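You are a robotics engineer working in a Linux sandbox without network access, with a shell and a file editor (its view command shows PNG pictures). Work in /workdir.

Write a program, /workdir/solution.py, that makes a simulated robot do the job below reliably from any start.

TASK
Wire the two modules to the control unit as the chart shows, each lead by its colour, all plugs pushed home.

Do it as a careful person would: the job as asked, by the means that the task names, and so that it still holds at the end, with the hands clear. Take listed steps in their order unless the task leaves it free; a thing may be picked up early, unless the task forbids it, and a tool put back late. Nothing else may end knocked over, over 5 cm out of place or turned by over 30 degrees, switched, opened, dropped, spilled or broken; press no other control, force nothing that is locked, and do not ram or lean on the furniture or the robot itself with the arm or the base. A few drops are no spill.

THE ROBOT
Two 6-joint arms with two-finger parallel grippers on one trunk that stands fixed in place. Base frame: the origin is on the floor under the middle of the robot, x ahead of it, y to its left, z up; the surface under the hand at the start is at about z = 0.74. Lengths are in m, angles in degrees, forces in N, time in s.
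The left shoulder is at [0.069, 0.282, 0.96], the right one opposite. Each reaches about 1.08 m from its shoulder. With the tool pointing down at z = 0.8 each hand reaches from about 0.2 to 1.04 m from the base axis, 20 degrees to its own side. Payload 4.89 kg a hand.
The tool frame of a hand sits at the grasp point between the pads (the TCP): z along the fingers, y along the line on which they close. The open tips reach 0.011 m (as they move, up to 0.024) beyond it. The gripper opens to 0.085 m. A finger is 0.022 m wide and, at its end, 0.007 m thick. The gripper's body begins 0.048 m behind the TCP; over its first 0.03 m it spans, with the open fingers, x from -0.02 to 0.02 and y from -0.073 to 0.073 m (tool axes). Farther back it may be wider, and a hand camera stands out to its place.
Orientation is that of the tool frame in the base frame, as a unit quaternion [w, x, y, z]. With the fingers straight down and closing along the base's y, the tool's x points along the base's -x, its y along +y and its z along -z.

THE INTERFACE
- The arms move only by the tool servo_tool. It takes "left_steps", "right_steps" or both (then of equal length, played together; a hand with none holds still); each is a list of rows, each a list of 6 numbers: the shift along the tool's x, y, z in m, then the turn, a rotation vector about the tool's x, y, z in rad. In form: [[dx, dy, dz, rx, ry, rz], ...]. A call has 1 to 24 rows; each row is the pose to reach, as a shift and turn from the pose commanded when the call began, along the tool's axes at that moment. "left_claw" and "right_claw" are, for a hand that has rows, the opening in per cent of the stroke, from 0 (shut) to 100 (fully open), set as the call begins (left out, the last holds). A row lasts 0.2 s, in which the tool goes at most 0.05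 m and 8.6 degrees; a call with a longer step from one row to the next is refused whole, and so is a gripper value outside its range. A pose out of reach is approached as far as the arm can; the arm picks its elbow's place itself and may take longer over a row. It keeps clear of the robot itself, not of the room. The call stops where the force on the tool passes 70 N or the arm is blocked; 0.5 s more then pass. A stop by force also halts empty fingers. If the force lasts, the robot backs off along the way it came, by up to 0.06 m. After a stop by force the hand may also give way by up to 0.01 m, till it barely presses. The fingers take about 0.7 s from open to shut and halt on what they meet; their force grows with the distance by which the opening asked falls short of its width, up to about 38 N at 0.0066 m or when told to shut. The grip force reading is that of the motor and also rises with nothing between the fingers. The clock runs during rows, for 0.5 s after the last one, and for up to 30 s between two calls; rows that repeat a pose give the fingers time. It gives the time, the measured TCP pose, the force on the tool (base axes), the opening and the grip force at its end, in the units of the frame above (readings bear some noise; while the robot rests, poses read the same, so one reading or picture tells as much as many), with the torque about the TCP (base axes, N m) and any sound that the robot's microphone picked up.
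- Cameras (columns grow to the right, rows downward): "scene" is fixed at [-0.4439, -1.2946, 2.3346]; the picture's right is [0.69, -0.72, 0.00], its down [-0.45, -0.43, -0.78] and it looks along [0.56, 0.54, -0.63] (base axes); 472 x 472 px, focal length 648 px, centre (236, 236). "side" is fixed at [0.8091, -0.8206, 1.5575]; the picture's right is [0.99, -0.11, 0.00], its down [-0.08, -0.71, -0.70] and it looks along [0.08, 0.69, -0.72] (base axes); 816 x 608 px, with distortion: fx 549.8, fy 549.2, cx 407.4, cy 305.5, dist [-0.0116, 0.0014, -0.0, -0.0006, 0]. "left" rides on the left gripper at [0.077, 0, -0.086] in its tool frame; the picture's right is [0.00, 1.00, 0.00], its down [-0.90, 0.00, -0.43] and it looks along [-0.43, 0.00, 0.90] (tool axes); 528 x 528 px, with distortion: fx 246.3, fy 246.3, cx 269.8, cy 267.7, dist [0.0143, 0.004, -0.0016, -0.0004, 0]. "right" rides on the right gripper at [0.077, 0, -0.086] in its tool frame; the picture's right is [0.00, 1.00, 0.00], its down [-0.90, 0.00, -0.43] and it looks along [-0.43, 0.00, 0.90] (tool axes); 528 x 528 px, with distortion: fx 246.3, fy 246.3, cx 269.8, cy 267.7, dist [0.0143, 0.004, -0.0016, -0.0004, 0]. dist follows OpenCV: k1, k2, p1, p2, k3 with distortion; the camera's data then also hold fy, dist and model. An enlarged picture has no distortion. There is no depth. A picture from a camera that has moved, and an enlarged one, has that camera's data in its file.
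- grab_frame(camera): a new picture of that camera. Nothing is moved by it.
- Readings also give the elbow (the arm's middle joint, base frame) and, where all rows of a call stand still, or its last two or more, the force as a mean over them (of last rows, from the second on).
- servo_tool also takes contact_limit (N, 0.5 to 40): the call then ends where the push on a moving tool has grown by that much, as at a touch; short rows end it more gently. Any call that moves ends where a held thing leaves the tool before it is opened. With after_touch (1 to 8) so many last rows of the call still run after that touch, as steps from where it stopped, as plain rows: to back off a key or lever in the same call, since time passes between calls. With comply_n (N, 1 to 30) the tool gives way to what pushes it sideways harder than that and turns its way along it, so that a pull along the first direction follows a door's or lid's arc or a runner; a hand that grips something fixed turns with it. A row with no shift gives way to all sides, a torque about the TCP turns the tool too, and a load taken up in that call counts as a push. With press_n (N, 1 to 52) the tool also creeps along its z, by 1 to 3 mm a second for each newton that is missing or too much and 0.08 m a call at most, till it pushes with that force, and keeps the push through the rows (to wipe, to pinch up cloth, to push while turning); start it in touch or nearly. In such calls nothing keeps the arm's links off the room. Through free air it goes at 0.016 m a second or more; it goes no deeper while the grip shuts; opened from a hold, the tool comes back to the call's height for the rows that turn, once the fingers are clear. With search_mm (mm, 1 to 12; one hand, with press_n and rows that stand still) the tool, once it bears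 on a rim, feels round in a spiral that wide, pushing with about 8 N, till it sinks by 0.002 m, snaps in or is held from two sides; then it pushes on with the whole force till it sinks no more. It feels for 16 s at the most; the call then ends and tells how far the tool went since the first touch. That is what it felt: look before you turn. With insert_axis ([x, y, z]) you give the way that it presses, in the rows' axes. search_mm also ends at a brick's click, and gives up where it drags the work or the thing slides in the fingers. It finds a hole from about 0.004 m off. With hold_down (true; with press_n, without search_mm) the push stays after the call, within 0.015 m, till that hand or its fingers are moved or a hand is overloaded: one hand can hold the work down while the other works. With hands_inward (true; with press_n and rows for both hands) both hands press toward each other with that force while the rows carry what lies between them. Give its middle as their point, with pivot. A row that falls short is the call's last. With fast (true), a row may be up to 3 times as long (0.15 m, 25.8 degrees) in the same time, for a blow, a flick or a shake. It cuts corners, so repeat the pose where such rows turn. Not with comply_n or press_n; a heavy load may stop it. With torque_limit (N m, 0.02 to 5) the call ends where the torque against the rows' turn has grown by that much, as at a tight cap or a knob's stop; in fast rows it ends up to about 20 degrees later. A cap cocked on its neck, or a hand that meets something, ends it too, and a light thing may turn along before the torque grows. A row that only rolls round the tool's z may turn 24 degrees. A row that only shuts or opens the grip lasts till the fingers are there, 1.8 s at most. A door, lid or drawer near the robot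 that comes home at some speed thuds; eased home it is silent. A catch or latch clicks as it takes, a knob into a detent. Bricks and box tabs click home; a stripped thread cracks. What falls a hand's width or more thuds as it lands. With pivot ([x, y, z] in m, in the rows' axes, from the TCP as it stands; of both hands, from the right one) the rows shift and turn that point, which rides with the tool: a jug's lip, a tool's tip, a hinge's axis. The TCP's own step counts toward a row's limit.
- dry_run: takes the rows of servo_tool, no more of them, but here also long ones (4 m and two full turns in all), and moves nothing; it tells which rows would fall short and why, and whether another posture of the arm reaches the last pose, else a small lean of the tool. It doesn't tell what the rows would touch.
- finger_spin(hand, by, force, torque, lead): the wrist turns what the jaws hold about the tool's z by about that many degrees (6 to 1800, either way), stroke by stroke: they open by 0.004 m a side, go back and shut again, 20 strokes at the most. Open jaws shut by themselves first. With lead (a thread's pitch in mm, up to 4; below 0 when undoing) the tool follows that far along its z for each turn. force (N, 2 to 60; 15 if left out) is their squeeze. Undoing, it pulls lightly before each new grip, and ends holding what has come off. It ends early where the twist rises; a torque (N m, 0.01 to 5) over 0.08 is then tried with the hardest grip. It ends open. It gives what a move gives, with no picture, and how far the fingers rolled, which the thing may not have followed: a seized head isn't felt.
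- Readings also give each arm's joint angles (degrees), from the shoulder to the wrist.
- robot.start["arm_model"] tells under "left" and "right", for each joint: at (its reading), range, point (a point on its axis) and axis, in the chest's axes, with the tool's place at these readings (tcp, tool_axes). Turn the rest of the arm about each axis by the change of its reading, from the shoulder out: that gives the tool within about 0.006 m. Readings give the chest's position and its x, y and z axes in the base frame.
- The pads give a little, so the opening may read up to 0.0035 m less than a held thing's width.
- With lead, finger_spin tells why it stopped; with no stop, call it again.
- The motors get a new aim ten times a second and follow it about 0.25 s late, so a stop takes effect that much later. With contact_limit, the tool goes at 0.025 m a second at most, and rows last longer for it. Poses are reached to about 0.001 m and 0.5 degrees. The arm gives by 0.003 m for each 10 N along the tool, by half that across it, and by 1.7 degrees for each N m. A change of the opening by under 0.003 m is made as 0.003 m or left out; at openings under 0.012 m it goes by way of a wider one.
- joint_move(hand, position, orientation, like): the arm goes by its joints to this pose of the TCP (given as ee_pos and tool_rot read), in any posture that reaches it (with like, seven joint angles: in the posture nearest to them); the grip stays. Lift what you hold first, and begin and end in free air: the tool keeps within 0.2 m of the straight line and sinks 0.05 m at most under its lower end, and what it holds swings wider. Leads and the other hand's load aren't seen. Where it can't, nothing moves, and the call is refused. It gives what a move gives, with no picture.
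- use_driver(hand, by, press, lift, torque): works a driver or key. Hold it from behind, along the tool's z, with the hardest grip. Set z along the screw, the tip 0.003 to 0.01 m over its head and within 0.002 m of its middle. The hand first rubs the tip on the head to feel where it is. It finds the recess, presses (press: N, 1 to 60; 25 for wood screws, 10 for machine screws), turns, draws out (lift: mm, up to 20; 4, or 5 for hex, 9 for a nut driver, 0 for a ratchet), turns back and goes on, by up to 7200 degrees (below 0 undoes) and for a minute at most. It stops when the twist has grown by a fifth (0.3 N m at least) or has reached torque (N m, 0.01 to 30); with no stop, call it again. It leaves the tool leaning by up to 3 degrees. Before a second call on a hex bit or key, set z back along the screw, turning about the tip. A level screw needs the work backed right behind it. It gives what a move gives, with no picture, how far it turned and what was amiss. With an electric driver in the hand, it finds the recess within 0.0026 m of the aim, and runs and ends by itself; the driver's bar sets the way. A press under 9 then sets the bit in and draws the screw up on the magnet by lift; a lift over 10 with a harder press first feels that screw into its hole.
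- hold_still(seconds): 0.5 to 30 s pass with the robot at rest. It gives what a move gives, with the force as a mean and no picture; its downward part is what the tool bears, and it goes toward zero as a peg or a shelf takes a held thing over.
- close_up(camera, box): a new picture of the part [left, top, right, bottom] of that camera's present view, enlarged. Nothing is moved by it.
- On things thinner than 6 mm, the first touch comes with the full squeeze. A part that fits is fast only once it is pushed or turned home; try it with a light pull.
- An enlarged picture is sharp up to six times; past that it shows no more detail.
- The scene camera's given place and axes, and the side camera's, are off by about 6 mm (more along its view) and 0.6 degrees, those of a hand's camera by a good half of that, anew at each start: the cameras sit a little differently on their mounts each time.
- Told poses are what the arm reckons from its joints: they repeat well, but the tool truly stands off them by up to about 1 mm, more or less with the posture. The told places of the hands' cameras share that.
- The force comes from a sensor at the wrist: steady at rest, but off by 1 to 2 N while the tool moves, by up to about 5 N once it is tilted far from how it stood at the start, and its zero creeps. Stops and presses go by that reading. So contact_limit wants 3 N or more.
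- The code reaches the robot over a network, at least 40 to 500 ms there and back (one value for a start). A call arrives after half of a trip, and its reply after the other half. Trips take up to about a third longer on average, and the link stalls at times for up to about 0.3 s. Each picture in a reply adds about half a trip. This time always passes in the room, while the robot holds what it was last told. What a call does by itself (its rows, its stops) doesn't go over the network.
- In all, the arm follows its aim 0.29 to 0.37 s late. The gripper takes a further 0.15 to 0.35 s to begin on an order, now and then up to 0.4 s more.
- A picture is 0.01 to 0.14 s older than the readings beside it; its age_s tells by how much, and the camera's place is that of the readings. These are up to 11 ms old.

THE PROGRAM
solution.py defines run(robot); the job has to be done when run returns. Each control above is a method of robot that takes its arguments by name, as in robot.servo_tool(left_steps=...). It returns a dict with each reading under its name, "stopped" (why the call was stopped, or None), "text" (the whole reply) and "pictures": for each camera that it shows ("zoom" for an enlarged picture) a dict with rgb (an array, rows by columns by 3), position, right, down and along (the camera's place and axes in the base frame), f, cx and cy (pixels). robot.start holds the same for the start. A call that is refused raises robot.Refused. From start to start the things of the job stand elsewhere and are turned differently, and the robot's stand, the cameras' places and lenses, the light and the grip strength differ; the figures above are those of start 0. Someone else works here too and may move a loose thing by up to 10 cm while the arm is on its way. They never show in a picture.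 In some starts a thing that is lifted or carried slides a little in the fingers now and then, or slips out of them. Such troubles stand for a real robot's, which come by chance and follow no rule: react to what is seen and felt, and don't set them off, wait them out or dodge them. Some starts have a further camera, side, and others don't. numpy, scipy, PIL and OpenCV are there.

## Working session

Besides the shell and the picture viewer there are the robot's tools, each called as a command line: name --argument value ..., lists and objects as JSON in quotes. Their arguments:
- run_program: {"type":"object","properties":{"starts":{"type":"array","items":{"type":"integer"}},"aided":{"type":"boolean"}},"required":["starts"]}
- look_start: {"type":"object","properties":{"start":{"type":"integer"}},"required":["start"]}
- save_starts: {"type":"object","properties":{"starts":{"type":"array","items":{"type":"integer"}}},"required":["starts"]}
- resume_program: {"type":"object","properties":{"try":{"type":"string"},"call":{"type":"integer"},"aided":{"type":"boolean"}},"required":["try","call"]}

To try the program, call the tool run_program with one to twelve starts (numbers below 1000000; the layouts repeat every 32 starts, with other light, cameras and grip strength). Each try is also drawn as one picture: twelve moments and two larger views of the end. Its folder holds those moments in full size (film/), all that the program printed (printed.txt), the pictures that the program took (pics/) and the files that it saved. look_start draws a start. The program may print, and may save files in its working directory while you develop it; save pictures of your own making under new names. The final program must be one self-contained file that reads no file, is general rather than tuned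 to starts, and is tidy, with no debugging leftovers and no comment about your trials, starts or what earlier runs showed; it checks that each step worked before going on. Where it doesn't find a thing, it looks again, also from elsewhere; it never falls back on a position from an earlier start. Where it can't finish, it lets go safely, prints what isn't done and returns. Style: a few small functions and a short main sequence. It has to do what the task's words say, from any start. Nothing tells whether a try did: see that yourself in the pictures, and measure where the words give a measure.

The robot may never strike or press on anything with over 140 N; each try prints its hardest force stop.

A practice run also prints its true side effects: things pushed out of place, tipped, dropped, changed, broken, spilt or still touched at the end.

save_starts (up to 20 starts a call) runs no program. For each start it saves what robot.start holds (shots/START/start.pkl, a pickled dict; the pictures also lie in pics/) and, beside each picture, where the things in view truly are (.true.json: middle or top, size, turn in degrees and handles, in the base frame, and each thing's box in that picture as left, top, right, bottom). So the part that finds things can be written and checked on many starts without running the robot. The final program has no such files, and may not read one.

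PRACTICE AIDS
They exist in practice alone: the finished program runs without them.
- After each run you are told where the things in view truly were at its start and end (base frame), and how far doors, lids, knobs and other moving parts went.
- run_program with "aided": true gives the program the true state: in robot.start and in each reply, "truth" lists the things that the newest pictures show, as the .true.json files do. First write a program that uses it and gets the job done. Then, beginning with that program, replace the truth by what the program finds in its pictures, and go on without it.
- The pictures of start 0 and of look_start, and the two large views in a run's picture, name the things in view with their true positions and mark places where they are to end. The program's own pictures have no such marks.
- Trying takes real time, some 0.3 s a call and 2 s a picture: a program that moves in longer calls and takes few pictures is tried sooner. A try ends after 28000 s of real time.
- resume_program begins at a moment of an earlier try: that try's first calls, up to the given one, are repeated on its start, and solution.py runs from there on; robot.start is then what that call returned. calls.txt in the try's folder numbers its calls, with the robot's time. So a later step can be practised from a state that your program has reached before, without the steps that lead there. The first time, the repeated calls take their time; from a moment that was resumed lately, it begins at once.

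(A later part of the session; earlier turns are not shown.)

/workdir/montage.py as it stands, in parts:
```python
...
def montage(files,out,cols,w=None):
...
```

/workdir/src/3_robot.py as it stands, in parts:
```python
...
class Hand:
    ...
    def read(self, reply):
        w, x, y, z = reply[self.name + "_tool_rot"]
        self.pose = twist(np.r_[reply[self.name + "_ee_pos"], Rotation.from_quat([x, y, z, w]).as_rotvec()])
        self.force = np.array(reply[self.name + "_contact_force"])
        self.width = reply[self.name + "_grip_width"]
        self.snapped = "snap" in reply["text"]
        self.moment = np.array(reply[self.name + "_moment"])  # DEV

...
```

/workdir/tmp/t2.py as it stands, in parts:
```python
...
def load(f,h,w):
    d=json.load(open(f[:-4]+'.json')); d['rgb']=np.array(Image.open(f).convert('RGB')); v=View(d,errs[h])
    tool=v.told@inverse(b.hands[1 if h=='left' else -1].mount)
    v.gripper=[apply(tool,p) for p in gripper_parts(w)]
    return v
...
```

```bash
cd /workdir && sed -n 1,330p src/4_job.py
```

```text
# ---------------------------------------------------------------- taking and laying plugs

def grasp(yaw, tilt):
    """A tool's pose in a plug's frame. With yaw 0 or 180 it takes the sides, with 90 the body's ends."""
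    lean = np.radians(abs(tilt))
    lowest = 0.0015 if yaw % 180 == 0 else 0.013 - FINGER_HALF_WIDTH * np.sin(lean)
    height = lowest - BODY[2] + FINGER_TIP * np.cos(lean) + FINGER_HALF_WIDTH * np.sin(lean)
    back = -0.002 if yaw % 180 == 0 else 0
    return tool_down((back, 0, 0), yaw, tilt) @ pose((0, 0, -height / np.cos(lean)))


def levelled(plug):
    """A lying plug's pose as the closing fingers will square it up."""
    pitch = -np.degrees(np.arcsin(plug[2, 0]))
    if abs(pitch) < 5 and plug[2, 3] < BENCH + BODY[2] + 0.0025:
        return pose((*plug[:2, 3], BENCH + BODY[2]), heading(plug))
    return pose((*plug[:2, 3], max(plug[2, 3], BENCH + BODY[2])), heading(plug), np.clip(pitch, -20, 20))


def turn_left_to_do(end, plug):
    """By how much a plug has to turn to face the boxes without a loop in its lead."""
    return (end.side * heading(plug) + 60) % 360 - 60


def fits(bench, end, tool, opening):
    """Whether the gripper has room in that pose, beside the boxes and the other plugs."""
    points = apply(tool, gripper_points(opening))
    fingers = apply(tool, grid((-0.007, 0, 0.007), (-opening / 2 - 0.004, opening / 2 + 0.004), (0.02, 0.005, -0.01)))
    others = [other.pose for other in bench.lying(end)] + [bench.seat(other) for other in bench.ends if other.home]
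    nearest = min((np.linalg.norm(fingers[:, None] - apply(other, grid(np.linspace(-0.014, 0.018, 5), [0], [0])),
                                  axis=-1).min() for other in others), default=1)
    return bench.gap(points) > 0.004 and points[8:, 2].min() > BENCH + 0.005 and nearest > 0.0125


def choose_grasp(bench, end, goal, plugging):
    """The best hand, grasp and opening that can take a plug where it lies and bring it to the goal."""
    styles = [(0, 15), (0, 25), (0, 7), (0, 33)]
    if not plugging:
        styles += [(180, 15), (180, 0), (0, -10), (180, 28), (0, -25), (90, 15), (-90, 15), (90, 30), (-90, 30)]
    plug = levelled(end.pose)
    hands = sorted(bench.hands.values(), key=lambda hand: -hand.side * (plug[1, 3] + goal[1, 3] - 2 * bench.middle))
    if plugging and end.colour == "blue" and not end.other.home:
        hands = [bench.hands[end.side]]
    for hand, play, (yaw, tilt) in product(hands, (0.014, 0.008), styles):
        hold, opening = grasp(yaw, tilt), 2 * BODY[0 if yaw % 180 else 1] + play
        start, finish = plug @ hold, goal @ hold
        turn = end.side * (turn_left_to_do(end, goal) - turn_left_to_do(end, plug))
        if (hand.plug is None and abs(tool_yaw(finish) - tool_yaw(start) - turn) < 90
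                and all(hand.reaches(tool) for tool in (start, raised(start, 0.09), finish, raised(finish, 0.06)))
                and fits(bench, end, start, opening) and (plugging or fits(bench, end, finish, opening))):
            return hand, hold, opening
    return None


def examine(bench, end, view, reach):
    """Measures a loose plug in a close view."""
    twins = [other.pose for other in bench.lying(end) if other.colour == end.colour]
    plugs = [(plug, share - 5 * apart(plug, end.pose))
             for plug, share in plugs_in(bench, view, end.colour, end.pose[:3, 3], reach)
             if all(apart(plug, twin) > min(0.015, apart(plug, end.pose)) for twin in twins)]
    guess = best_of(plugs)[0] if plugs else end.pose
    plug, share = fit_plug(view, end.colour, pose((*guess[:2, 3], BENCH + BODY[2]), heading(guess)), LYING)
    flat = plug, share  # DEV
    if share < 0.85:
        plug, share = best_of([(plug, share + 0.05)] + [
            fit_plug(view, end.colour, raised(guess, up) @ pose(roll=roll), ANYHOW)
            for up, roll in ((0, 0), (0.003, 30), (0.003, 60))])
    note("  examine", end, show(flat[0]), np.round([flat[1]], 2), *([] if plug is flat[0] else [show(plug), np.round(share, 2), truth(plug)]))  # DEV
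    if share < 0.45:
        raise Retry(f"the {end} isn't where it was")
    return plug


def measure_hold(end):
    """Measures how the plug sits in the fingers; tells whether that is about as expected."""
    hand = end.hand
    expected = hand.pose @ hand.plug
    view = hand.look(expected[:3, 3], 0.026)
    plug, share = fit_plug(view, end.colour, expected, HELD, held=True)
    tight = plug, share  # DEV
    if share < 0.8:
        plug, share = best_of([(plug, share + 0.1)] + [
            fit_plug(view, end.colour, expected @ pose((x, 0, z), pitch=pitch), SLIPPED, held=True)
            for x, z, pitch in [(0, 0, 0), *product((-0.004, 0.004), (-0.004, 0.002), (-10, 10))]])
    note("  hold", show(inverse(expected) @ tight[0]), round(tight[1], 2), *([] if plug is tight[0] else [show(inverse(expected) @ plug), round(share, 2)]), "true", truth(expected), "width", hand.width)  # DEV
    keep("hold", view, end.colour, expected, hand.pose)  # DEV
    if share < 0.4:
        raise Retry(f"the {end} isn't seen in the fingers")
    hand.plug = inverse(hand.pose) @ plug
    return np.linalg.norm(untwist(inverse(expected) @ plug) / np.repeat([0.004, 0.08], 3)) < 1


def close_on(end, hand, plug, tool):
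    """Lowers the open fingers round a plug and grips it."""
    hand.feel_to(tool)
    hand.grip(0)
    hand.plug, end.hand = inverse(hand.pose) @ plug, hand
    note("  gripped", hand.name, hand.width, "off", show(inverse(tool) @ hand.pose), hand.force, "yaw", round(tool_yaw(inverse(plug) @ tool)), "tilt", round(np.degrees(np.arccos(-(inverse(plug) @ tool)[2, 2]))), "tips", round(1000 * (apply(hand.pose, gripper_points(0.017))[:8, 2].min() - BENCH), 1))  # DEV
    if abs(hand.width - 2 * np.abs(hand.plug[1, :3]) @ BODY) > 0.0025:
        raise Retry(f"the fingers didn't close squarely on the {end}")


def take(bench, end, goal, plugging):
    """Looks at a plug from close by and grips it, fit for that goal. Tells whether any grasp fits."""
    for height, reach in ((0.09, 0.08), (0.035, 0.04), (0.035, 0.04), (0.035, 0.04)):
        choice = choose_grasp(bench, end, goal, plugging)
        if choice is None:
            return False
        hand, hold, opening = choice
        bench.go(hand, raised(levelled(end.pose) @ hold, height), opening)
        view = hand.look(end.pose[:3, 3], reach)
        before, end.pose = end.pose, examine(bench, end, view, reach + 0.02)
        if height < 0.05 and apart(before, end.pose) < 0.004:
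            break
    plug = levelled(end.pose)
    beside = apply(placed(plug, (*plug[:2, 3], BENCH + CABLE / 2)),
                   grid(np.linspace(-0.014, 0.014, 8), np.r_[-0.024:-0.0135:0.002, 0.014:0.0245:0.002], [0]))
    floor = BENCH + 0.001 + CABLE * (view.shows_lead(beside).sum() > 2)
    lowest = apply(plug @ hold, gripper_points(2 * BODY[1]))[:8, 2].min()
    close_on(end, hand, plug, raised(plug @ hold, max(0, floor - lowest)))
    return True


def let_go(end, relief=(0, 0, 0)):
    """Opens the fingers, giving way by the relief, and lifts the hand off."""
    hand = end.hand
    end.pose, end.hand, hand.plug = hand.pose @ hand.plug, None, None
    hand.shift(relief, opening=max(hand.width + 0.011, 0.028))
    hand.move(raised(hand.pose, 0.07), step=0.025)


def carry(end, *goals):
    """Moves a held plug through these poses."""
    hand = end.hand
    hand.move(*[goal @ inverse(hand.plug) for goal in goals], step=0.025)
    if hand.width < 0.012:
        raise Retry(f"the {end} slipped out")


def lay(bench, end, goal):
    """Carries a held plug over the other leads and sets it down."""
    hand, plug = end.hand, end.hand.pose @ end.hand.plug
    height = max(plug[2, 3], goal[2, 3] + 0.035)
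    carry(end, placed(plug, (*plug[:2, 3], height)), placed(goal, (*goal[:2, 3], height)), raised(goal, 0.01))
    hand.feel_to(goal @ inverse(hand.plug))
    end.layer = 1 + max(other.layer for other in bench.ends)
    let_go(end)


def crowding(bench, end, places):
    """A cost for laying a plug at these places (x, y): on other leads, near other plugs or at the bench's edge."""
    view = bench.overviews[LEFT if places[:, 1].mean() > bench.middle else RIGHT]
    footprint = grid(np.linspace(-0.018, 0.018, 13), np.linspace(-0.02, 0.02, 5), [BENCH + CABLE / 2])
    cost = 0.6 * view.shows_lead(np.pad(places, ((0, 0), (0, 1)))[:, None] + footprint).mean(1)
    cost += 4 * np.maximum(bench.edge + 0.04 - places[:, 0], 0)
    for other in bench.lying(end):
        cost += 4 * np.maximum(0.048 - np.linalg.norm(places - other.pose[:2, 3], axis=1), 0)
    return cost


def set_down(bench, end):
    """Frees the hand that has lost this plug, or lays the plug at a free place nearby."""
    hand = end.hand
    if hand is None:
        return
    plug = hand.pose @ hand.plug
    x = min(plug[0, 3], bench.face(plug[1, 3] - 0.05, plug[1, 3] + 0.05) - 0.075)
    places = [x, plug[1, 3]] + grid(np.arange(-0.05, 0.011, 0.005), np.arange(-0.04, 0.041, 0.01))
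    costs = 0.5 * np.linalg.norm(places - plug[:2, 3], axis=1) + crowding(bench, end, places)
    try:
        if hand.width > 0.012:
            if plug[2, 3] > BENCH + 0.025:
                carry(end, placed(plug, (x, *plug[1:3, 3])))
            lay(bench, end, placed(plug, (*places[costs.argmin()], BENCH + BODY[2])))
    except Retry as trouble:
        print(trouble)
    if end.hand is not None:
        let_go(end)


# ---------------------------------------------------------------- rearranging leads

def segment_distance(point, starts, finish):
    along = np.clip(((point - starts) * (finish - starts)).sum(1) / ((finish - starts) ** 2).sum(1), 0, 1)
    return np.linalg.norm(point - starts - along[:, None] * (finish - starts), axis=1)


def relocate(bench, end, places, yaws, costs):
    """Lays a plug at the cheapest of these places (x, y) to which a hand can bring it."""
    for index in np.argsort(costs)[:80:4]:
        goal = pose((*places[index], BENCH + BODY[2]), yaws[index])
        if take(bench, end, goal, False):
            note("  lay", end, show(goal), "cost", round(costs[index], 3))  # DEV
            lay(bench, end, goal)
            return
    raise Retry(f"no hand can get at the {end}")


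def pull_in(bench, end):
    """Pinches a lead whose end hangs over the bench's edge and lays it back. Tells whether there was one."""
    for side, y in ((end.side, 0.1), (end.side, 0.35), (-end.side, 0.15)):
        hand, y = bench.hands[side], bench.middle + side * y
        if hand.plug is not None:
            continue
        for distance in (0.35, 0.22):
            bench.go(hand, hand.aimed_at((bench.edge + 0.02, y, BENCH), distance, 0, 0), STROKE)
            cable = spot_overhang(hand.look(), end.colour, bench.edge, y)
            if cable is None:
                break
            y = cable[1, 3]
        else:
            note("  pull_in", end, show(cable))  # DEV
            tool = tool_down((*cable[:2, 3], BENCH + FINGER_TIP + 0.001), heading(cable) % 360 - 180)
            bench.go(hand, raised(tool, 0.03), 0.03)
            hand.feel_to(tool)
            hand.grip(0)
            note("  pinched", hand.width)  # DEV
            back = tool_down(tool[:3, 3] + [0.08, 0.02 * end.side, 0], -70 * end.side)
            hand.move(raised(tool, 0.07), raised(back, 0.07), raised(back, 0.012), step=0.025)
            hand.grip(0.03)
            hand.move(raised(back, 0.08))
            end.pose = placed(back, back[:3, 3] + [0, 0.08 * end.side, 0])
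            return True
    return False


def find(bench, ends):
    """Makes sure of where these ends lie, and brings back any that hang over the edge."""
    for _ in range(4):
        missing = survey(bench, ends)
        if not missing:
            return
        if not pull_in(bench, missing[0]):
            break
    raise Retry(f"the {missing[0]} isn't seen")


def under_short_lead(bench, end, places):
    """How deep these places (x, y) lie in the area that the short lead on that side will span."""
    outermost = bench.seat(bench.leads[0][0] if end.side == LEFT else bench.leads[1][1])
    beyond = end.side * (places[:, 1] - outermost[1, 3])
    return np.maximum(np.minimum(0.14 - (outermost[0, 3] - places[:, 0]), 0.055 - beyond), 0)


def move_out(bench, end):
    """Lays a long lead's plug outside the short lead's span, so that its own lead covers no other plug."""
    here = end.pose[:2, 3]
    places = here + grid(np.arange(-0.22, 0.02, 0.005), end.side * np.arange(-0.04, 0.11, 0.01))
    behind = np.array([np.mean([here[0], end.other.pose[0, 3]]), here[1] - 0.33 * end.side])
    costs = 3 * under_short_lead(bench, end, places) + crowding(bench, end, places)
    costs += 0.25 * np.linalg.norm(places - here, axis=1) + np.maximum(end.side * (places[:, 1] - here[1]), 0)
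    for other in bench.lying(end):
        costs += 4 * np.maximum(0.035 - segment_distance(other.pose[:2, 3], places, behind), 0)
    relocate(bench, end, places, np.degrees(np.arctan2(*(places - behind).T[::-1])), costs)


def clear_front(bench):
    """Moves those plugs of the long leads that the short leads would cover, the foremost first."""
    ends = [end for end in bench.ends if end.colour not in SHORT_LEADS]
    tries = dict.fromkeys(ends, 0)
    survey(bench, ends)
    while in_the_way := [end for end in ends if end.seen and tries[end] < 2 and
                         under_short_lead(bench, end, end.pose[None, :2, 3])[0] > 0.018 + 0.02 * tries[end]]:
        end = min(in_the_way, key=lambda end: end.pose[0, 3])
        note("== clear", end, show(end.pose))  # DEV
        try:
            move_out(bench, end)
            tries[end] += 1
        except Retry as trouble:
            print(trouble)
            set_down(bench, end)
            tries[end] += 0.5
        survey(bench, [end])


def make_ready(bench, end):
    """Lays a plug so that a hand can take it the right way for its socket."""
    plug, seat = levelled(end.pose), bench.seat(end)
    turn = turn_left_to_do(end, plug)
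    y = np.clip(np.clip(plug[1, 3], seat[1, 3] - 0.38, seat[1, 3] + 0.38), bench.middle - 0.42, bench.middle + 0.42)
    face = bench.face(y - 0.1, y + 0.1)
    wish = np.array([np.clip(plug[0, 3], face - 0.13, face - 0.08), y])
    places = wish + grid(np.arange(-0.04, 0.011, 0.005), np.arange(-0.08, 0.081, 0.01))
    costs = np.linalg.norm(places - wish, axis=1) + crowding(bench, end, places)
    if end.other.home:
        anchor = bench.seat(end.other)
        costs += 3 * np.maximum(np.linalg.norm(places - anchor[:2, 3], axis=1) - max(apart(plug, anchor), 0.18), 0)
    note("make_ready", end, show(plug), "turn", round(turn))  # DEV
    yaw = end.side * np.clip(turn, 0, 45 if end.other.home and end.colour in SHORT_LEADS else 80)
    relocate(bench, end, places, np.full(len(places), yaw), costs)


def fetch(bench, end):
    """Gets a plug into a hand, held the right way for its socket."""
    for _ in range(3):
        if turn_left_to_do(end, end.pose) < 135 and take(bench, end, bench.seat(end), True):
            return
        make_ready(bench, end)
        find(bench, [end])
    raise Retry(f"the {end} can't be taken the right way")


# ---------------------------------------------------------------- plugging in

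def locate_box(bench, hand, end):
    """Looks at an end's box from above its socket; returns the picture and the plug's pose when home."""
    box = bench.boxes[end.box]
    view = hand.look(apply(box, (0, 0.7 * LABELS[end.box][end.socket][0], SOCKET_HEIGHT)), 0.09)
    seen, share = fit_box(view, end.box, box)
    note("  box", end.box, show(inverse(box) @ seen), round(share, 2))  # DEV
    if share < 0.2:
        seen = search_box(hand.look(), end.box, box[1, 3])
        if seen is None:
            raise Retry(f"box {end.box} isn't where it was")
    bench.boxes[end.box] = placed(seen, (*seen[:2, 3], BENCH))
    return view, end.seat(seen)


def bring_to_socket(bench, end):
    """Carries a held plug over its socket, finds that anew and lowers the plug before it; returns its seat."""
    hand, plug = end.hand, end.hand.pose @ end.hand.plug
    over = raised(bench.seat(end), 0.07)
    x = bench.face(plug[1, 3], over[1, 3]) - 0.065
    lifted = placed(plug, (*plug[:2, 3], max(plug[2, 3], over[2, 3] - 0.03)))
    other = bench.hands[-hand.side]
    if other.plug is None and hand.side * (over[1, 3] - other.pose[1, 3]) < 0.4:
        other.park()
    carry(end, lifted, placed(lifted, (min(x, plug[0, 3]), *lifted[1:3, 3])), placed(over, (x, *over[1:3, 3])), over)
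    _, seat = locate_box(bench, hand, end)
    before = seat @ pose((-NOSE[end.colour] - 0.014, 0, 0))
```

```bash
cd /workdir && sed -n 331,800p src/4_job.py; cat src/dev.txt; cat build.py
```

```text
    carry(end, raised(before, 0.07), before)
    return seat


def line_up(end, seat):
    """Measures the hold where no label lies behind the plug, and sets its nose just before the socket."""
    hand = end.hand
    for _ in range(3):
        carry(end, seat @ pose((-0.04, 0, 0)))
        if measure_hold(end):
            break
    goal = seat @ pose((-NOSE[end.colour] - 0.003, 0, 0))
    for _ in range(3):
        carry(end, goal)
        if np.abs((inverse(goal) @ hand.pose @ hand.plug)[1:3, 3]).max() < 0.0005:
            break


def push(end, seat, overshoot):
    """Pushes a plug in till it snaps or sticks, and at most by overshoot past its seat, as the box may slide.

    Returns how far it has come past its seat, or None if it snapped in.
    """
    hand, axis, zero = end.hand, seat[:3, 0], end.hand.force
    zero_moment = hand.moment  # DEV

    def past():
        return (inverse(seat) @ hand.pose @ hand.plug)[0, 3]

    stopped = hand.shift(axis * max(-past() - 0.004, 0.002))
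    while not hand.snapped:
        force = hand.force - zero
        along = -force @ axis
        note("    push", round(-past() * 1000, 1), np.round(force, 1), np.round(hand.moment - zero_moment + np.cross(hand.pose[:3, 3] - (hand.pose @ hand.plug @ pose((0.02, 0, 0)))[:3, 3], force), 2))  # DEV
        on_rim = along > 14 and past() < 0.0025 - NOSE[end.colour]
        if stopped or on_rim or along > 45 or past() > overshoot or hand.width < 0.012:
            return past()
        stopped = hand.shift(axis * 0.003 + 0.0001 * (force + along * axis))
    note("    push", round(-past() * 1000, 1), np.round(hand.force - zero, 1), "True")  # DEV
    hand.shift(axis * 0.0015)
    return None


def leave_in_socket(end, seat):
    let_go(end, 0.00025 * max(-end.hand.force @ seat[:3, 0] - 5, 0) * -seat[:3, 0])


def look_into_socket(bench, hand, end):
    """An end's seat, and how far out of it its plug is seen to stand."""
    for yaw in (0, 30, -30):
        bench.go(hand, raised(bench.seat(end) @ grasp(0, 15) @ pose(yaw=yaw), 0.07), 0.028)
        view, seat = locate_box(bench, hand, end)
        plug, share = best_of(fit_plug(view, end.colour, seat @ pose((x, 0, 0)), SEATED) for x in (0, -0.005))
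        note("  is_home", end, show(inverse(seat) @ plug), round(share, 2), "true", truth(seat))  # DEV
        if share > 0.3:
            return seat, -(inverse(seat) @ plug)[0, 3]
    raise Retry(f"the {end} isn't in its socket")


def check_home(bench, hand, end, snapped):
    """Looks whether a plug is flush in its socket; takes it anew and pushes if it isn't or if it didn't snap."""
    end.home = False
    for _ in range(4):
        seat, out = look_into_socket(bench, hand, end)
        if snapped and out < 0.0022:
            end.home = True
            return
        plug = seat @ pose((-out, 0, 0))
        hand.move(raised(plug @ grasp(0, 15), 0.025))
        close_on(end, hand, plug, plug @ grasp(0, 15))
        push(end, seat, 0.06)
        leave_in_socket(end, seat)
        snapped = True
    raise Retry(f"the {end} doesn't go home")


def plug_in(bench, end):
    """Puts a held plug into its socket and lets go of it."""
    hand = end.hand
    seat = bring_to_socket(bench, end)
    for _ in range(3):
        line_up(end, seat)
        past = push(end, seat, 0.004)
        if past is None or past > 0.0025 - NOSE[end.colour]:
            leave_in_socket(end, seat)
            check_home(bench, hand, end, past is None)
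            return
    raise Retry(f"the {end} doesn't enter its socket")


def connect(bench, end):
    """Gets one end of a lead home, with fresh looks and tries as needed."""
    for attempt in range(4):
        note("== connect", end, attempt)  # DEV
        try:
            if end.hand is None:
                find(bench, [end])
                fetch(bench, end)
            plug_in(bench, end)
            return
        except Retry as trouble:
            print(trouble)
            set_down(bench, end)


# ---------------------------------------------------------------- the leads

def partner_of(bench, end, far):
    """Tugs at a held plug to see which of the far plugs hangs on its lead."""
    before = [other.pose for other in far]
    for _ in range(6):
        plug = end.hand.pose @ end.hand.plug
        carry(end, pose((0, 0.02 * end.side, 0)) @ placed(plug, (*plug[:2, 3], max(plug[2, 3], BENCH + 0.014))))
        survey(bench, far)
        ways = [apart(old, other.pose) for old, other in zip(before, far)]
        note("  tug", np.round(ways, 4))  # DEV
        if max(ways) > 0.008 and max(ways) > 3 * min(ways):
            return far[int(np.argmax(ways))]
    raise Retry("the blue leads can't be told apart")


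def sort_blue_leads(bench):
    """Takes the blue lead that lies on top, and gives it the pair of sockets that leaves the other's plugs free."""
    ends = [end for end in bench.ends if end.colour == "blue"]
    find(bench, ends)
    top = max(ends, key=lambda end: (end.layer, -end.side * (end.pose[1, 3] - bench.middle)))
    far = [end for end in ends if end.side != top.side]
    fetch(bench, top)
    survey(bench, far)
    first = sorted((top, partner_of(bench, top, far)), key=lambda end: -end.side)
    second = sorted((end for end in ends if end not in first), key=lambda end: -end.side)
    pairs = sorted(bench.leads[3:], key=lambda lead: -min(
        end.side * (end.pose[1, 3] - bench.seat(target)[1, 3]) for end, target in zip(second, lead)))
    for lead, sockets in zip((first, second), [[(end.box, end.socket) for end in lead] for lead in pairs]):
        for end, other, (box, socket) in zip(lead, lead[::-1], sockets):
            end.other, end.box, end.socket = other, box, socket
    bench.leads[3:] = first, second
    note("  blue order", *first)  # DEV


def take_both_ends(bench, lead):
    """Takes both ends of a long lead, so that neither strays, and gives the right one slack."""
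    left, right = lead
    for end in lead:
        if end.hand is None:
            find(bench, [end])
            fetch(bench, end)
    plug = left.hand.pose @ left.hand.plug
    x = min(plug[0, 3], bench.face(bench.middle, plug[1, 3]) - 0.1)
    y = np.clip(plug[1, 3], bench.seat(right)[1, 3] + 0.3, bench.seat(right)[1, 3] + 0.38)
    carry(left, raised(plug, 0.04), pose((x, y, BENCH + 0.06), 70))


def persist(bench, step, *details):
    """Tries a step a few times, with empty hands after each failure; tells whether it worked."""
    for attempt in range(4):
        note("==", step.__name__, attempt)  # DEV
        try:
            step(bench, *details)
            return True
        except Retry as trouble:
            print(trouble)
            for end in bench.ends:
                set_down(bench, end)
    return False


def wire_blue_leads(bench):
    if persist(bench, sort_blue_leads):
        for left, right in bench.leads[3:]:
            persist(bench, take_both_ends, (left, right))
            connect(bench, right)
            connect(bench, left)


def wire_short_lead(bench, lead):
    """Brings a short lead round from beside its module, outer plug first, with the other trailing."""
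    first, second = sorted(lead, key=lambda end: end.box != "unit")
    survey(bench, lead)
    if abs(first.pose[1, 3] - bench.middle) < abs(second.pose[1, 3] - bench.middle):
        first.pose, second.pose = second.pose, first.pose
    connect(bench, first)
    if first.home:
        second.pose = bench.seat(first) @ pose((-0.1, 0.15 * second.side, 0))
    connect(bench, second)


def check_all(bench):
    """Looks at every plug once more, and connects those that aren't home."""
    for end in sorted(bench.ends, key=lambda end: -bench.seat(end)[1, 3]):
        try:
            if end.home:
                check_home(bench, bench.hands[LEFT if bench.seat(end)[1, 3] > bench.middle else RIGHT], end, True)
        except Retry as trouble:
            print(trouble)
            set_down(bench, end)
    for end in bench.ends:
        if not end.home:
            connect(bench, end)


def run(robot):
    bench = Bench(robot)
    red, black, orange = bench.leads[:3]
    find_boxes(bench)
    clear_front(bench)
    wire_short_lead(bench, red)
    wire_short_lead(bench, black)
    connect(bench, orange[0])
    wire_blue_leads(bench)
    connect(bench, orange[1])
    check_all(bench)
    for hand in bench.hands.values():
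        hand.park()
    for end in bench.ends:
        if not end.home:
            print(f"Not done: the {end} isn't home.")




# ---- development aids
import time, collections
DEV = {"calls": 0, "time": collections.Counter(), "sim": 0, "pic": ""}


def show(frame):
    e = Rotation.from_matrix(frame[:3, :3]).as_euler("ZYX", degrees=True)
    return "[%.1f %.1f %.1f|%.0f %.0f %.0f]" % (*(frame[:3, 3] * 1000), *e)


def note(*items):
    import re
    print("#%d" % DEV["calls"], re.sub(r"np\.float64\(([^)]*)\)", r"\1", " ".join(str(i) for i in items)).replace("'", ""), flush=True)


def truth(frame):
    things = [t for t in DEV.get("truth") or [] if "plug" in t["name"]]
    if not things:
        return ""
    t = min(things, key=lambda t: np.linalg.norm(t["centre"] - frame[:3, 3]))
    centre = apply(inverse(frame), t["centre"]) - [0.0015 * ("blue" in t["name"]), 0, 0]
    return "<%.1f %.1f %.1f tilt %s>" % (*(centre * 1000), t.get("tilt"))


def keep(name, *things):
    import os, pickle
    os.makedirs("kept", exist_ok=True)
    plain = [dict(lens=t.lens, error=t.mount_error.copy(), gripper=t.gripper) if isinstance(t, View) else t for t in things]
    pickle.dump((plain, DEV.get("truth")), open("kept/%s_%03d.pkl" % (name, DEV["calls"]), "wb"))


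class Spy:
    def __init__(self, robot):
        self.robot, self.start, self.Refused = robot, robot.start, robot.Refused

    def __getattr__(self, name):
        def call(**kw):
            DEV["calls"] += 1
            if DEV["calls"] > 900:
                raise SystemError("too many calls")
            t = time.time()
            reply = getattr(self.robot, name)(**kw)
            DEV["time"][name] += round(time.time() - t, 1)
            if reply.get("truth"):
                DEV["truth"] = reply["truth"]["things"] if isinstance(reply["truth"], dict) else reply["truth"]
            if "heard" in reply["text"] and "snap" not in reply["text"]:
                note("   HEARD", reply["text"][reply["text"].index("heard"):][:60].replace("\n", " "))
            if name in ("grab_frame", "close_up"):
                import os
                from PIL import Image
                os.makedirs("calls", exist_ok=True)
                for picture in reply["pictures"].values():
                    Image.fromarray(picture["rgb"]).save("calls/%03d.jpg" % DEV["calls"], quality=88)
            return reply
        return call


real_run = run


def run(robot):
    import builtins, io, contextlib, traceback, warnings
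    warnings.simplefilter("ignore")
    t = time.time()
    with open("log.txt", "w", buffering=1) as f, contextlib.redirect_stdout(f):
        try:
            real_run(Spy(robot))
        except Exception:
            traceback.print_exc(file=f)
        note("real time", time.strftime("%H:%M:%S", time.gmtime(t)), round(time.time() - t), {k: round(v) for k, v in DEV["time"].items()})
    lines = open("log.txt").read().split("\n")
    print("\n".join([l[:150] for l in lines if l and not l.startswith("#")][-6:]), lines[-2])
import sys,glob
s=''.join(open(f).read() for f in sorted(glob.glob('/workdir/src/[0-9]*.py')))
if 'final' in sys.argv:
    s=''.join(l for l in s.splitlines(True) if '# DEV' not in l)
else:
    s+=open('/workdir/src/dev.txt').read()
open('/workdir/solution.py','w').write(s)
compile(s,'solution.py','exec')
```

View /workdir/start0/pics/000_side.png

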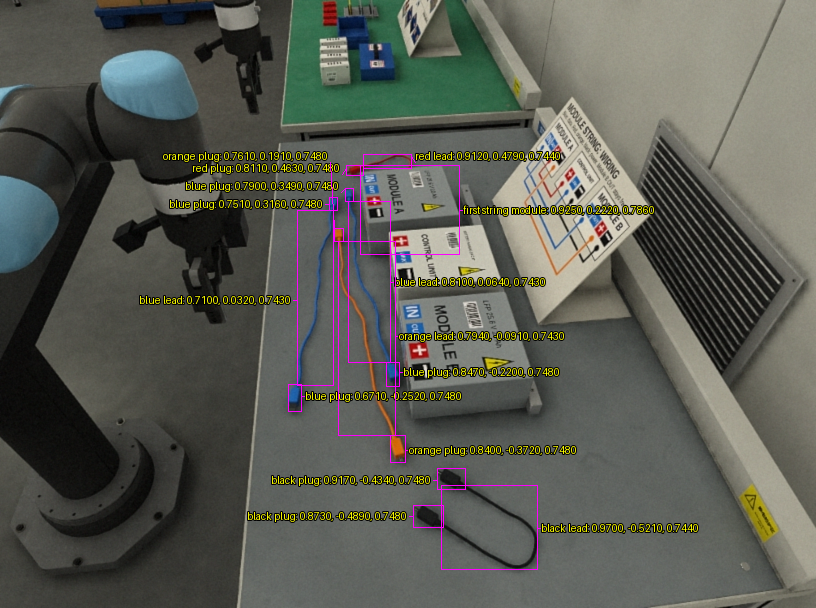

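```bash
cd /workdir && ls runs runs/011 runs/011/* | head -120; ls shots | tr '\n' ' '; ls tmp
```

```text
runs:
002_start1
003_start0
004_start0
005_start0
006_start0
007_start0
008_start0
009_start0
009_start1
009_start2
010_start0
010_start1
010_start2
010_start3
010_start4
010_start5
011_start10
011_start11
011_start12
011_start13
011_start14
011_start15
011_start33
011_start4
011_start6
011_start7
011_start8
011_start9
0 1 10 11 12 13 14 15 2 3 4 5 6 7 8 9 brief.py
bundle.py
col.py
dims.py
h2.py
holds.pkl
holds.py
lay.py
m.png
m1.png
m2.png
src_v1
src_v2
t1.py
t2.py
t3.py
tri.py
x004.pklls: cannot access 'runs/011': No such file or directory
ls: cannot access 'runs/011/*': No such file or directory
```

```bash
cd /workdir && ls runs/011_start9 runs/011_start9/film; cat tmp/brief.py; cat montage.py; cat tmp/t3.py; ls shots/0 shots/0/pics
```

```text
runs/011_start9:
calls
calls.txt
film
film.png
kept
log.txt
pics
printed.txt
solution.py

runs/011_start9/film:
00_0s.png
01_49s.png
02_101s.png
03_163s.png
04_256s.png
05_400s.png
06_666s.png
07_839s.png
08_1037s.png
09_1284s.png
10_1585s.png
11_1908s.png
import sys,re
for f in sys.argv[1:]:
    print('=====',f); out=[];push=[]
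    for l in open(f):
        l=l.rstrip()
        m=re.match(r'#(\d+)\s+push (\S+) \[\s*(\S+)\s+(\S+)\s+(\S+)\s*\](.*)',l)
        if m:
            mo=re.findall(r'-?\d+\.\d*',m[6])
            push.append('%s:%.0f,%.0f,%.0f%s'%(m[2],-float(m[3]),float(m[4]),float(m[5]),'!' if 'True' in m[6] else '(%.0f,%.0f)'%(100*float(mo[1]),100*float(mo[2])))); continue
        if push: print('      push',' '.join(push)); push=[]
        if re.search(r'calibrated|survey \d \[\]|lined up',l): continue
        m=re.search(r'examine .*\] \[([\d.]+)\]$',l)
        if m and float(m[1])>.75 and l.count('|')==1: continue
        print(re.sub(r' plug for| width.*','',l)[:170])
import sys,cv2,numpy as np
def montage(files,out,cols,w=None):
    ims=[cv2.imread(f) if isinstance(f,str) else f for f in files]
    ims=[i for i in ims if i is not None]
    if w: ims=[cv2.resize(i,(w,int(i.shape[0]*w/i.shape[1])),interpolation=cv2.INTER_AREA if w<i.shape[1] else cv2.INTER_CUBIC) for i in ims]
    H=max(i.shape[0] for i in ims);W=max(i.shape[1] for i in ims)
    rows=(len(ims)+cols-1)//cols
    M=np.zeros((rows*H,cols*W,3),np.uint8)
    for k,i in enumerate(ims): M[k//cols*H:k//cols*H+i.shape[0],k%cols*W:k%cols*W+i.shape[1]]=i
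    cv2.imwrite(out,M)
if __name__=='__main__':
    montage(sys.argv[4:],sys.argv[1],int(sys.argv[2]),int(sys.argv[3]) or None)
import sys,pickle,json,time,glob,re;sys.path.insert(0,'/workdir')
from solution import *
from PIL import Image
run='runs/010_start4'
log=open(run+'/log.txt').read()
errs=[np.array(eval(x))/1000 for x in re.findall(r'array\((\[[^\]]*\])\)',log)[:2]]
calls=sorted(glob.glob(run+'/calls/*.jpg')); pics=[p for p in sorted(glob.glob(run+'/pics/*.png')) if '/000_' not in p]
m={int(c[-7:-4]):p for c,p in zip(calls,pics)}
for n in (288,290,292,294,296,243):
    f=m[n]; d=json.load(open(f[:-4]+'.json')); d['rgb']=np.array(Image.open(f).convert('RGB'))
    v=View(d,errs[0 if 'left' in f else 1])
    r=spot_overhang(v,'blue',0.598,d['position'][1]); print(n,d['position'],None if r is None else show(r))
shots/0:
pics
start.pkl

shots/0/pics:
000_left.json
000_left.png
000_left.true.json
000_right.json
000_right.png
000_right.true.json
000_scene.json
000_scene.png
000_scene.true.json
000_side.json
000_side.png
000_side.true.json
```

```bash
cd /workdir && python3 - <<'E'
import glob,cv2,numpy as np
from montage import montage
ims=[]
for s in (6,7,8,10,11,12,13,15):
    f=sorted(glob.glob(f'runs/011_start{s}/film/*.png'))[-1]
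    i=cv2.imread(f); print(i.shape); ims.append(i)
montage(ims,'tmp/m.png',3,640)
E
```

```text
(400, 640, 3)
(400, 640, 3)
(400, 640, 3)
(400, 640, 3)
(400, 640, 3)
(400, 640, 3)
(400, 640, 3)
(400, 640, 3)
```

View /workdir/runs/011_start12/film.png

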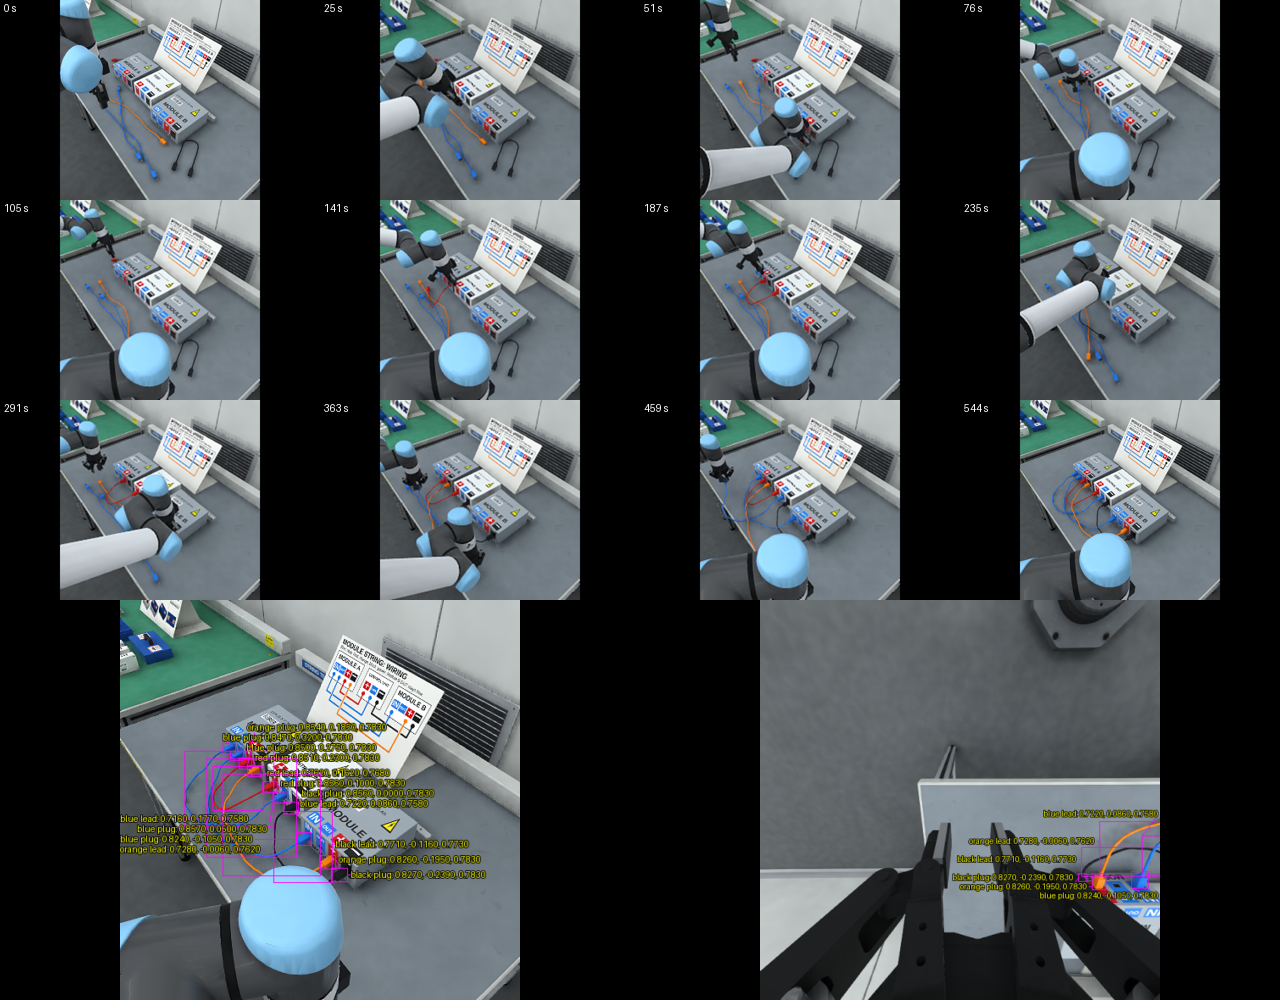

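```bash
cd /workdir && python3 - <<'E'
import pickle,re,glob,numpy as np
s=pickle.load(open('shots/0/start.pkl','rb'))
print(s['arm_model']['left'])
for f in sorted(glob.glob('runs/01[01]_start*/log.txt')):
    L=open(f).read().split('\n')
    cal=[l for l in L if 'calibrated' in l][0]
    b={n:[float(x) for x in re.split(r'[ |]',v)] for n,v in re.findall(r'(\w+): \[([^\]]*)\]',cal)}
    out=[f[5:-8], 'A %.0f %.0f %.0f'%(b['A'][0],b['A'][1]-b['unit'][1],b['A'][3]),'U %.0f %.0f %.0f'%(b['unit'][0],b['unit'][1],b['unit'][3]),'B %.0f %.0f %.0f'%(b['B'][0],b['B'][1]-b['unit'][1],b['B'][3])]
    for key in ('red plug for unit +','red plug for A +','black plug for unit -','black plug for B -'):
        l=[l for l in L if 'examine '+key in l]
        if l:
            v=[float(x) for x in re.split(r'[ |]',re.search(r'\[([^\]]*)\]',l[0])[1])]
            out.append('| %4.0f %4.0f %4.0f'%(v[0]-b['unit'][0],v[1]-b['unit'][1],v[3]))
    print(*out)
E
```

```text
{'at': [-3.93, 9.69, 0.0, 97.14, 106.79, 90.0, -3.91], 'range': [[-170.0, 170.0], [-95.0, 112.0], [0.0, 0.0], [2.0, 164.0], [-66.0, 273.0], [-170.0, 170.0], [-175.0, 175.0]], 'point': [[0.06, 0.42, 0.0], [0.0695, 0.2823, 0.0], [0.0695, 0.2823, 0.0], [0.1318, 0.4179, 0.4189], [0.5062, 0.4436, 0.3054], [0.5149, 0.3169, 0.3054], [0.6145, 0.3237, 0.2054]], 'axis': [[0.0, 0.0, -1.0], [-0.0685, 0.9977, 0.0], [0.0, 0.0, 0.0], [-0.0685, 0.9977, 0.0], [0.0685, -0.9977, 0.0], [0.9977, 0.0685, -0.0007], [0.0007, 0.0001, 1.0]], 'slides': [False, False, False, False, False, False, False], 'tcp': [0.6144, 0.3237, 0.0633], 'tool_axes': [[-1.0, -0.0003, 0.0007], [-0.0003, 1.0, -0.0001], [-0.0007, -0.0001, -1.0]]}
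010_start0 A 824 220 2 U 871 0 1 B 870 -218 1 |  -60  464 -151 | -198  270   99 |    2 -488  142 | -178 -273  -90
010_start1 A 850 209 -2 U 870 50 -0 B 853 -212 0 |  -45  450 -174 | -168  279   87 |    6 -481 -154 | -115 -188  -56
010_start2 A 858 214 4 U 870 100 0 B 826 -218 5 |   49  436  153 | -167  181  146 |   64 -480  149 |  -87 -206  -49
010_start3 A 849 220 -1 U 861 -7 1 B 824 -214 3 |   73  446 -159 | -120  182   55 |  -69 -460  169 |  -90 -184  -44
010_start4 A 819 214 0 U 863 -54 -2 B 870 -214 -0 |   42  444  169 |  -66  146   22 |    8 -470 -160 |  -98 -172  -50
010_start5 A 833 212 -1 U 870 0 -0 B 849 -202 -2 |   -3  426  180 |  -91  164   41 |   24 -468 -174 | -108 -193  -54
011_start10 A 856 220 7 U 839 -69 2 B 851 -207 -1 |  -12  482 -176 |  -42  123    6 |  -77 -431  143 |  -78 -192  -41
011_start11 A 855 218 3 U 870 -0 0 B 841 -216 -2 |   75  428  172 | -138  184   59 |   45 -453 -174 | -188 -276  -91
011_start12 A 865 204 4 U 870 49 0 B 840 -222 3 |   64  453  156 |  -87  185   43 |  -70 -457 -149 | -112 -182  -52
011_start13 A 868 202 2 U 865 12 -3 B 858 -216 -4 |   21  403 -147 |  -79  173   36 |  -49 -478 -177 |  -63 -149  -22
011_start14 A 829 209 6 U 823 5 -2 B 844 -208 -9 |   22  432  173 |  -12   93  -16 |  146 -474 -144 | -138 -279  -88
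011_start15 A 835 221 1 U 848 -1 3 B 870 -217 0 |  -37  464 -149 |  -64  158   29 |   72 -460  163 |  -72 -177  -43
011_start33 A 850 208 -2 U 870 49 -0 B 852 -212 0 |  -45  450 -174 | -100  174   43 |    7 -480 -154 | -106 -177  -51
011_start4 A 819 215 1 U 863 -54 -1 B 870 -214 -0 |   41  444  169 |  -66  145   22 |    7 -470 -160 | -100 -175  -47
011_start6 A 845 211 -2 U 870 -0 0 B 865 -204 -4 |    6  473  164 |  -92  168   41 |   34 -441  146 |  -74 -171  -34
011_start7 A 869 221 -1 U 861 -4 -5 B 870 -213 -0 |  -61  466  167 |  -89  189   44 |   27 -420 -158 | -104 -205 -119
011_start8 A 852 203 3 U 846 -95 -0 B 845 -209 -6 |  -34  428 -162 |  -49  182   29 |  -47 -448  178 |  -99 -178  -44
011_start9 A 846 222 -1 U 861 97 6 B 870 -214 0 |   55  436 -163 | -120  186   53 |  -86 -456  149 |  -54 -159  -24
```

```bash
cd /workdir && cat tmp/lay.py; python3 - <<'E'
import json
d=json.load(open('shots/9/pics/000_scene.true.json'))
print(type(d)); 
for t in (d['things'] if isinstance(d,dict) else d): print(t)
E
```

```text
import json,glob,numpy as np
for n in range(16):
    things={}
    for f in glob.glob(f'shots/{n}/pics/*.true.json'):
        for t in json.load(open(f))['things']:
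            p=t.get('centre') or t.get('top')
            if p: things[(t['name'],tuple(p))]=t
    if n==0: print(list(things.values())[0]); print(set(k[0] for k in things))
    u=[p for (name,p) in things if 'control' in name or 'unit' in name]
    out=[]
    for (name,p),t in things.items():
        if 'plug' in name or 'module' in name or 'unit' in name:
            out.append((name,p,t.get('yaw')))
    print(n,'; '.join(f"{a.replace(' plug','').replace(' string module','')[:5]} {p[0]*1000:.0f},{p[1]*1000:.0f}" for a,p,y in sorted(out)))
<class 'dict'>
{'name': 'red lead', 'centre': [1.018, 0.529, 0.744], 'corners': [[0.958, 0.474, 0.748], [1.071, 0.521, 0.742], [1.056, 0.571, 0.742], [0.939, 0.542, 0.748]], 'top_z': 0.748, 'box': [215, 107, 254, 122]}
{'name': 'red plug', 'centre': [0.917, 0.535, 0.748], 'size': [0.017, 0.016, 0.05], 'yaw': 106.0, 'tilt': 90, 'foot_top_z': [0.74, 0.756], 'box': [202, 121, 215, 130]}
{'name': 'red plug', 'centre': [0.936, 0.468, 0.748], 'size': [0.017, 0.016, 0.05], 'yaw': 106.0, 'tilt': 90, 'foot_top_z': [0.74, 0.756]}
{'name': 'blue lead', 'centre': [0.743, 0.049, 0.743], 'corners': [[0.698, -0.209, 0.748], [0.787, 0.308, 0.748], [0.787, 0.308, 0.748], [0.698, -0.209, 0.748]], 'top_z': 0.748, 'box': [193, 188, 235, 363]}
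{'name': 'blue plug', 'centre': [0.791, 0.332, 0.748], 'size': [0.017, 0.016, 0.053], 'yaw': -10.0, 'tilt': 90, 'foot_top_z': [0.74, 0.756], 'box': [189, 174, 196, 188]}
{'name': 'blue plug', 'centre': [0.694, -0.233, 0.748], 'size': [0.017, 0.016, 0.053], 'yaw': 170.0, 'tilt': 90, 'foot_top_z': [0.74, 0.756], 'box': [231, 363, 242, 387]}
{'name': 'black lead', 'centre': [0.875, -0.378, 0.744], 'corners': [[0.907, -0.427, 0.742], [0.932, -0.383, 0.742], [0.83, -0.311, 0.748], [0.795, -0.371, 0.748]], 'top_z': 0.748, 'box': [307, 382, 369, 426]}
{'name': 'black plug', 'centre': [0.811, -0.299, 0.748], 'size': [0.017, 0.016, 0.05], 'yaw': 59.0, 'tilt': 90, 'foot_top_z': [0.74, 0.756], 'box': [286, 377, 308, 387]}
{'name': 'black plug', 'centre': [0.775, -0.359, 0.748], 'size': [0.017, 0.016, 0.05], 'yaw': 59.0, 'tilt': 90, 'foot_top_z': [0.74, 0.756], 'box': [283, 410, 307, 421]}
{'name': 'blue lead', 'centre': [0.751, 0.249, 0.743], 'corners': [[0.688, -0.005, 0.748], [0.815, 0.503, 0.748], [0.815, 0.503, 0.748], [0.688, -0.005, 0.748]], 'top_z': 0.748, 'box': [181, 141, 200, 289]}
{'name': 'blue plug', 'centre': [0.821, 0.527, 0.748], 'size': [0.017, 0.016, 0.053], 'yaw': -14.0, 'tilt': 90, 'foot_top_z': [0.74, 0.756], 'box': [178, 129, 184, 141]}
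{'name': 'blue plug', 'centre': [0.682, -0.028, 0.748], 'size': [0.017, 0.016, 0.053], 'yaw': 166.0, 'tilt': 90, 'foot_top_z': [0.74, 0.756], 'box': [196, 289, 204, 309]}
{'name': 'orange lead', 'centre': [0.758, -0.034, 0.743], 'corners': [[0.714, -0.293, 0.748], [0.804, 0.224, 0.748], [0.804, 0.224, 0.748], [0.714, -0.293, 0.748]], 'top_z': 0.748, 'box': [209, 208, 256, 396]}
{'name': 'orange plug', 'centre': [0.808, 0.246, 0.748], 'size': [0.017, 0.016, 0.05], 'yaw': -10.0, 'tilt': 90, 'foot_top_z': [0.74, 0.756], 'box': [204, 194, 212, 208]}
{'name': 'orange plug', 'centre': [0.71, -0.315, 0.748], 'size': [0.017, 0.016, 0.05], 'yaw': 170.0, 'tilt': 90, 'foot_top_z': [0.74, 0.756], 'box': [253, 395, 264, 420]}
{'name': 'first string module', 'centre': [0.947, 0.319, 0.786], 'size': [0.2, 0.2, 0.093], 'yaw': -91.0, 'tilt': 0, 'foot_top_z': [0.74, 0.833], 'box': [199, 118, 290, 204]}
```

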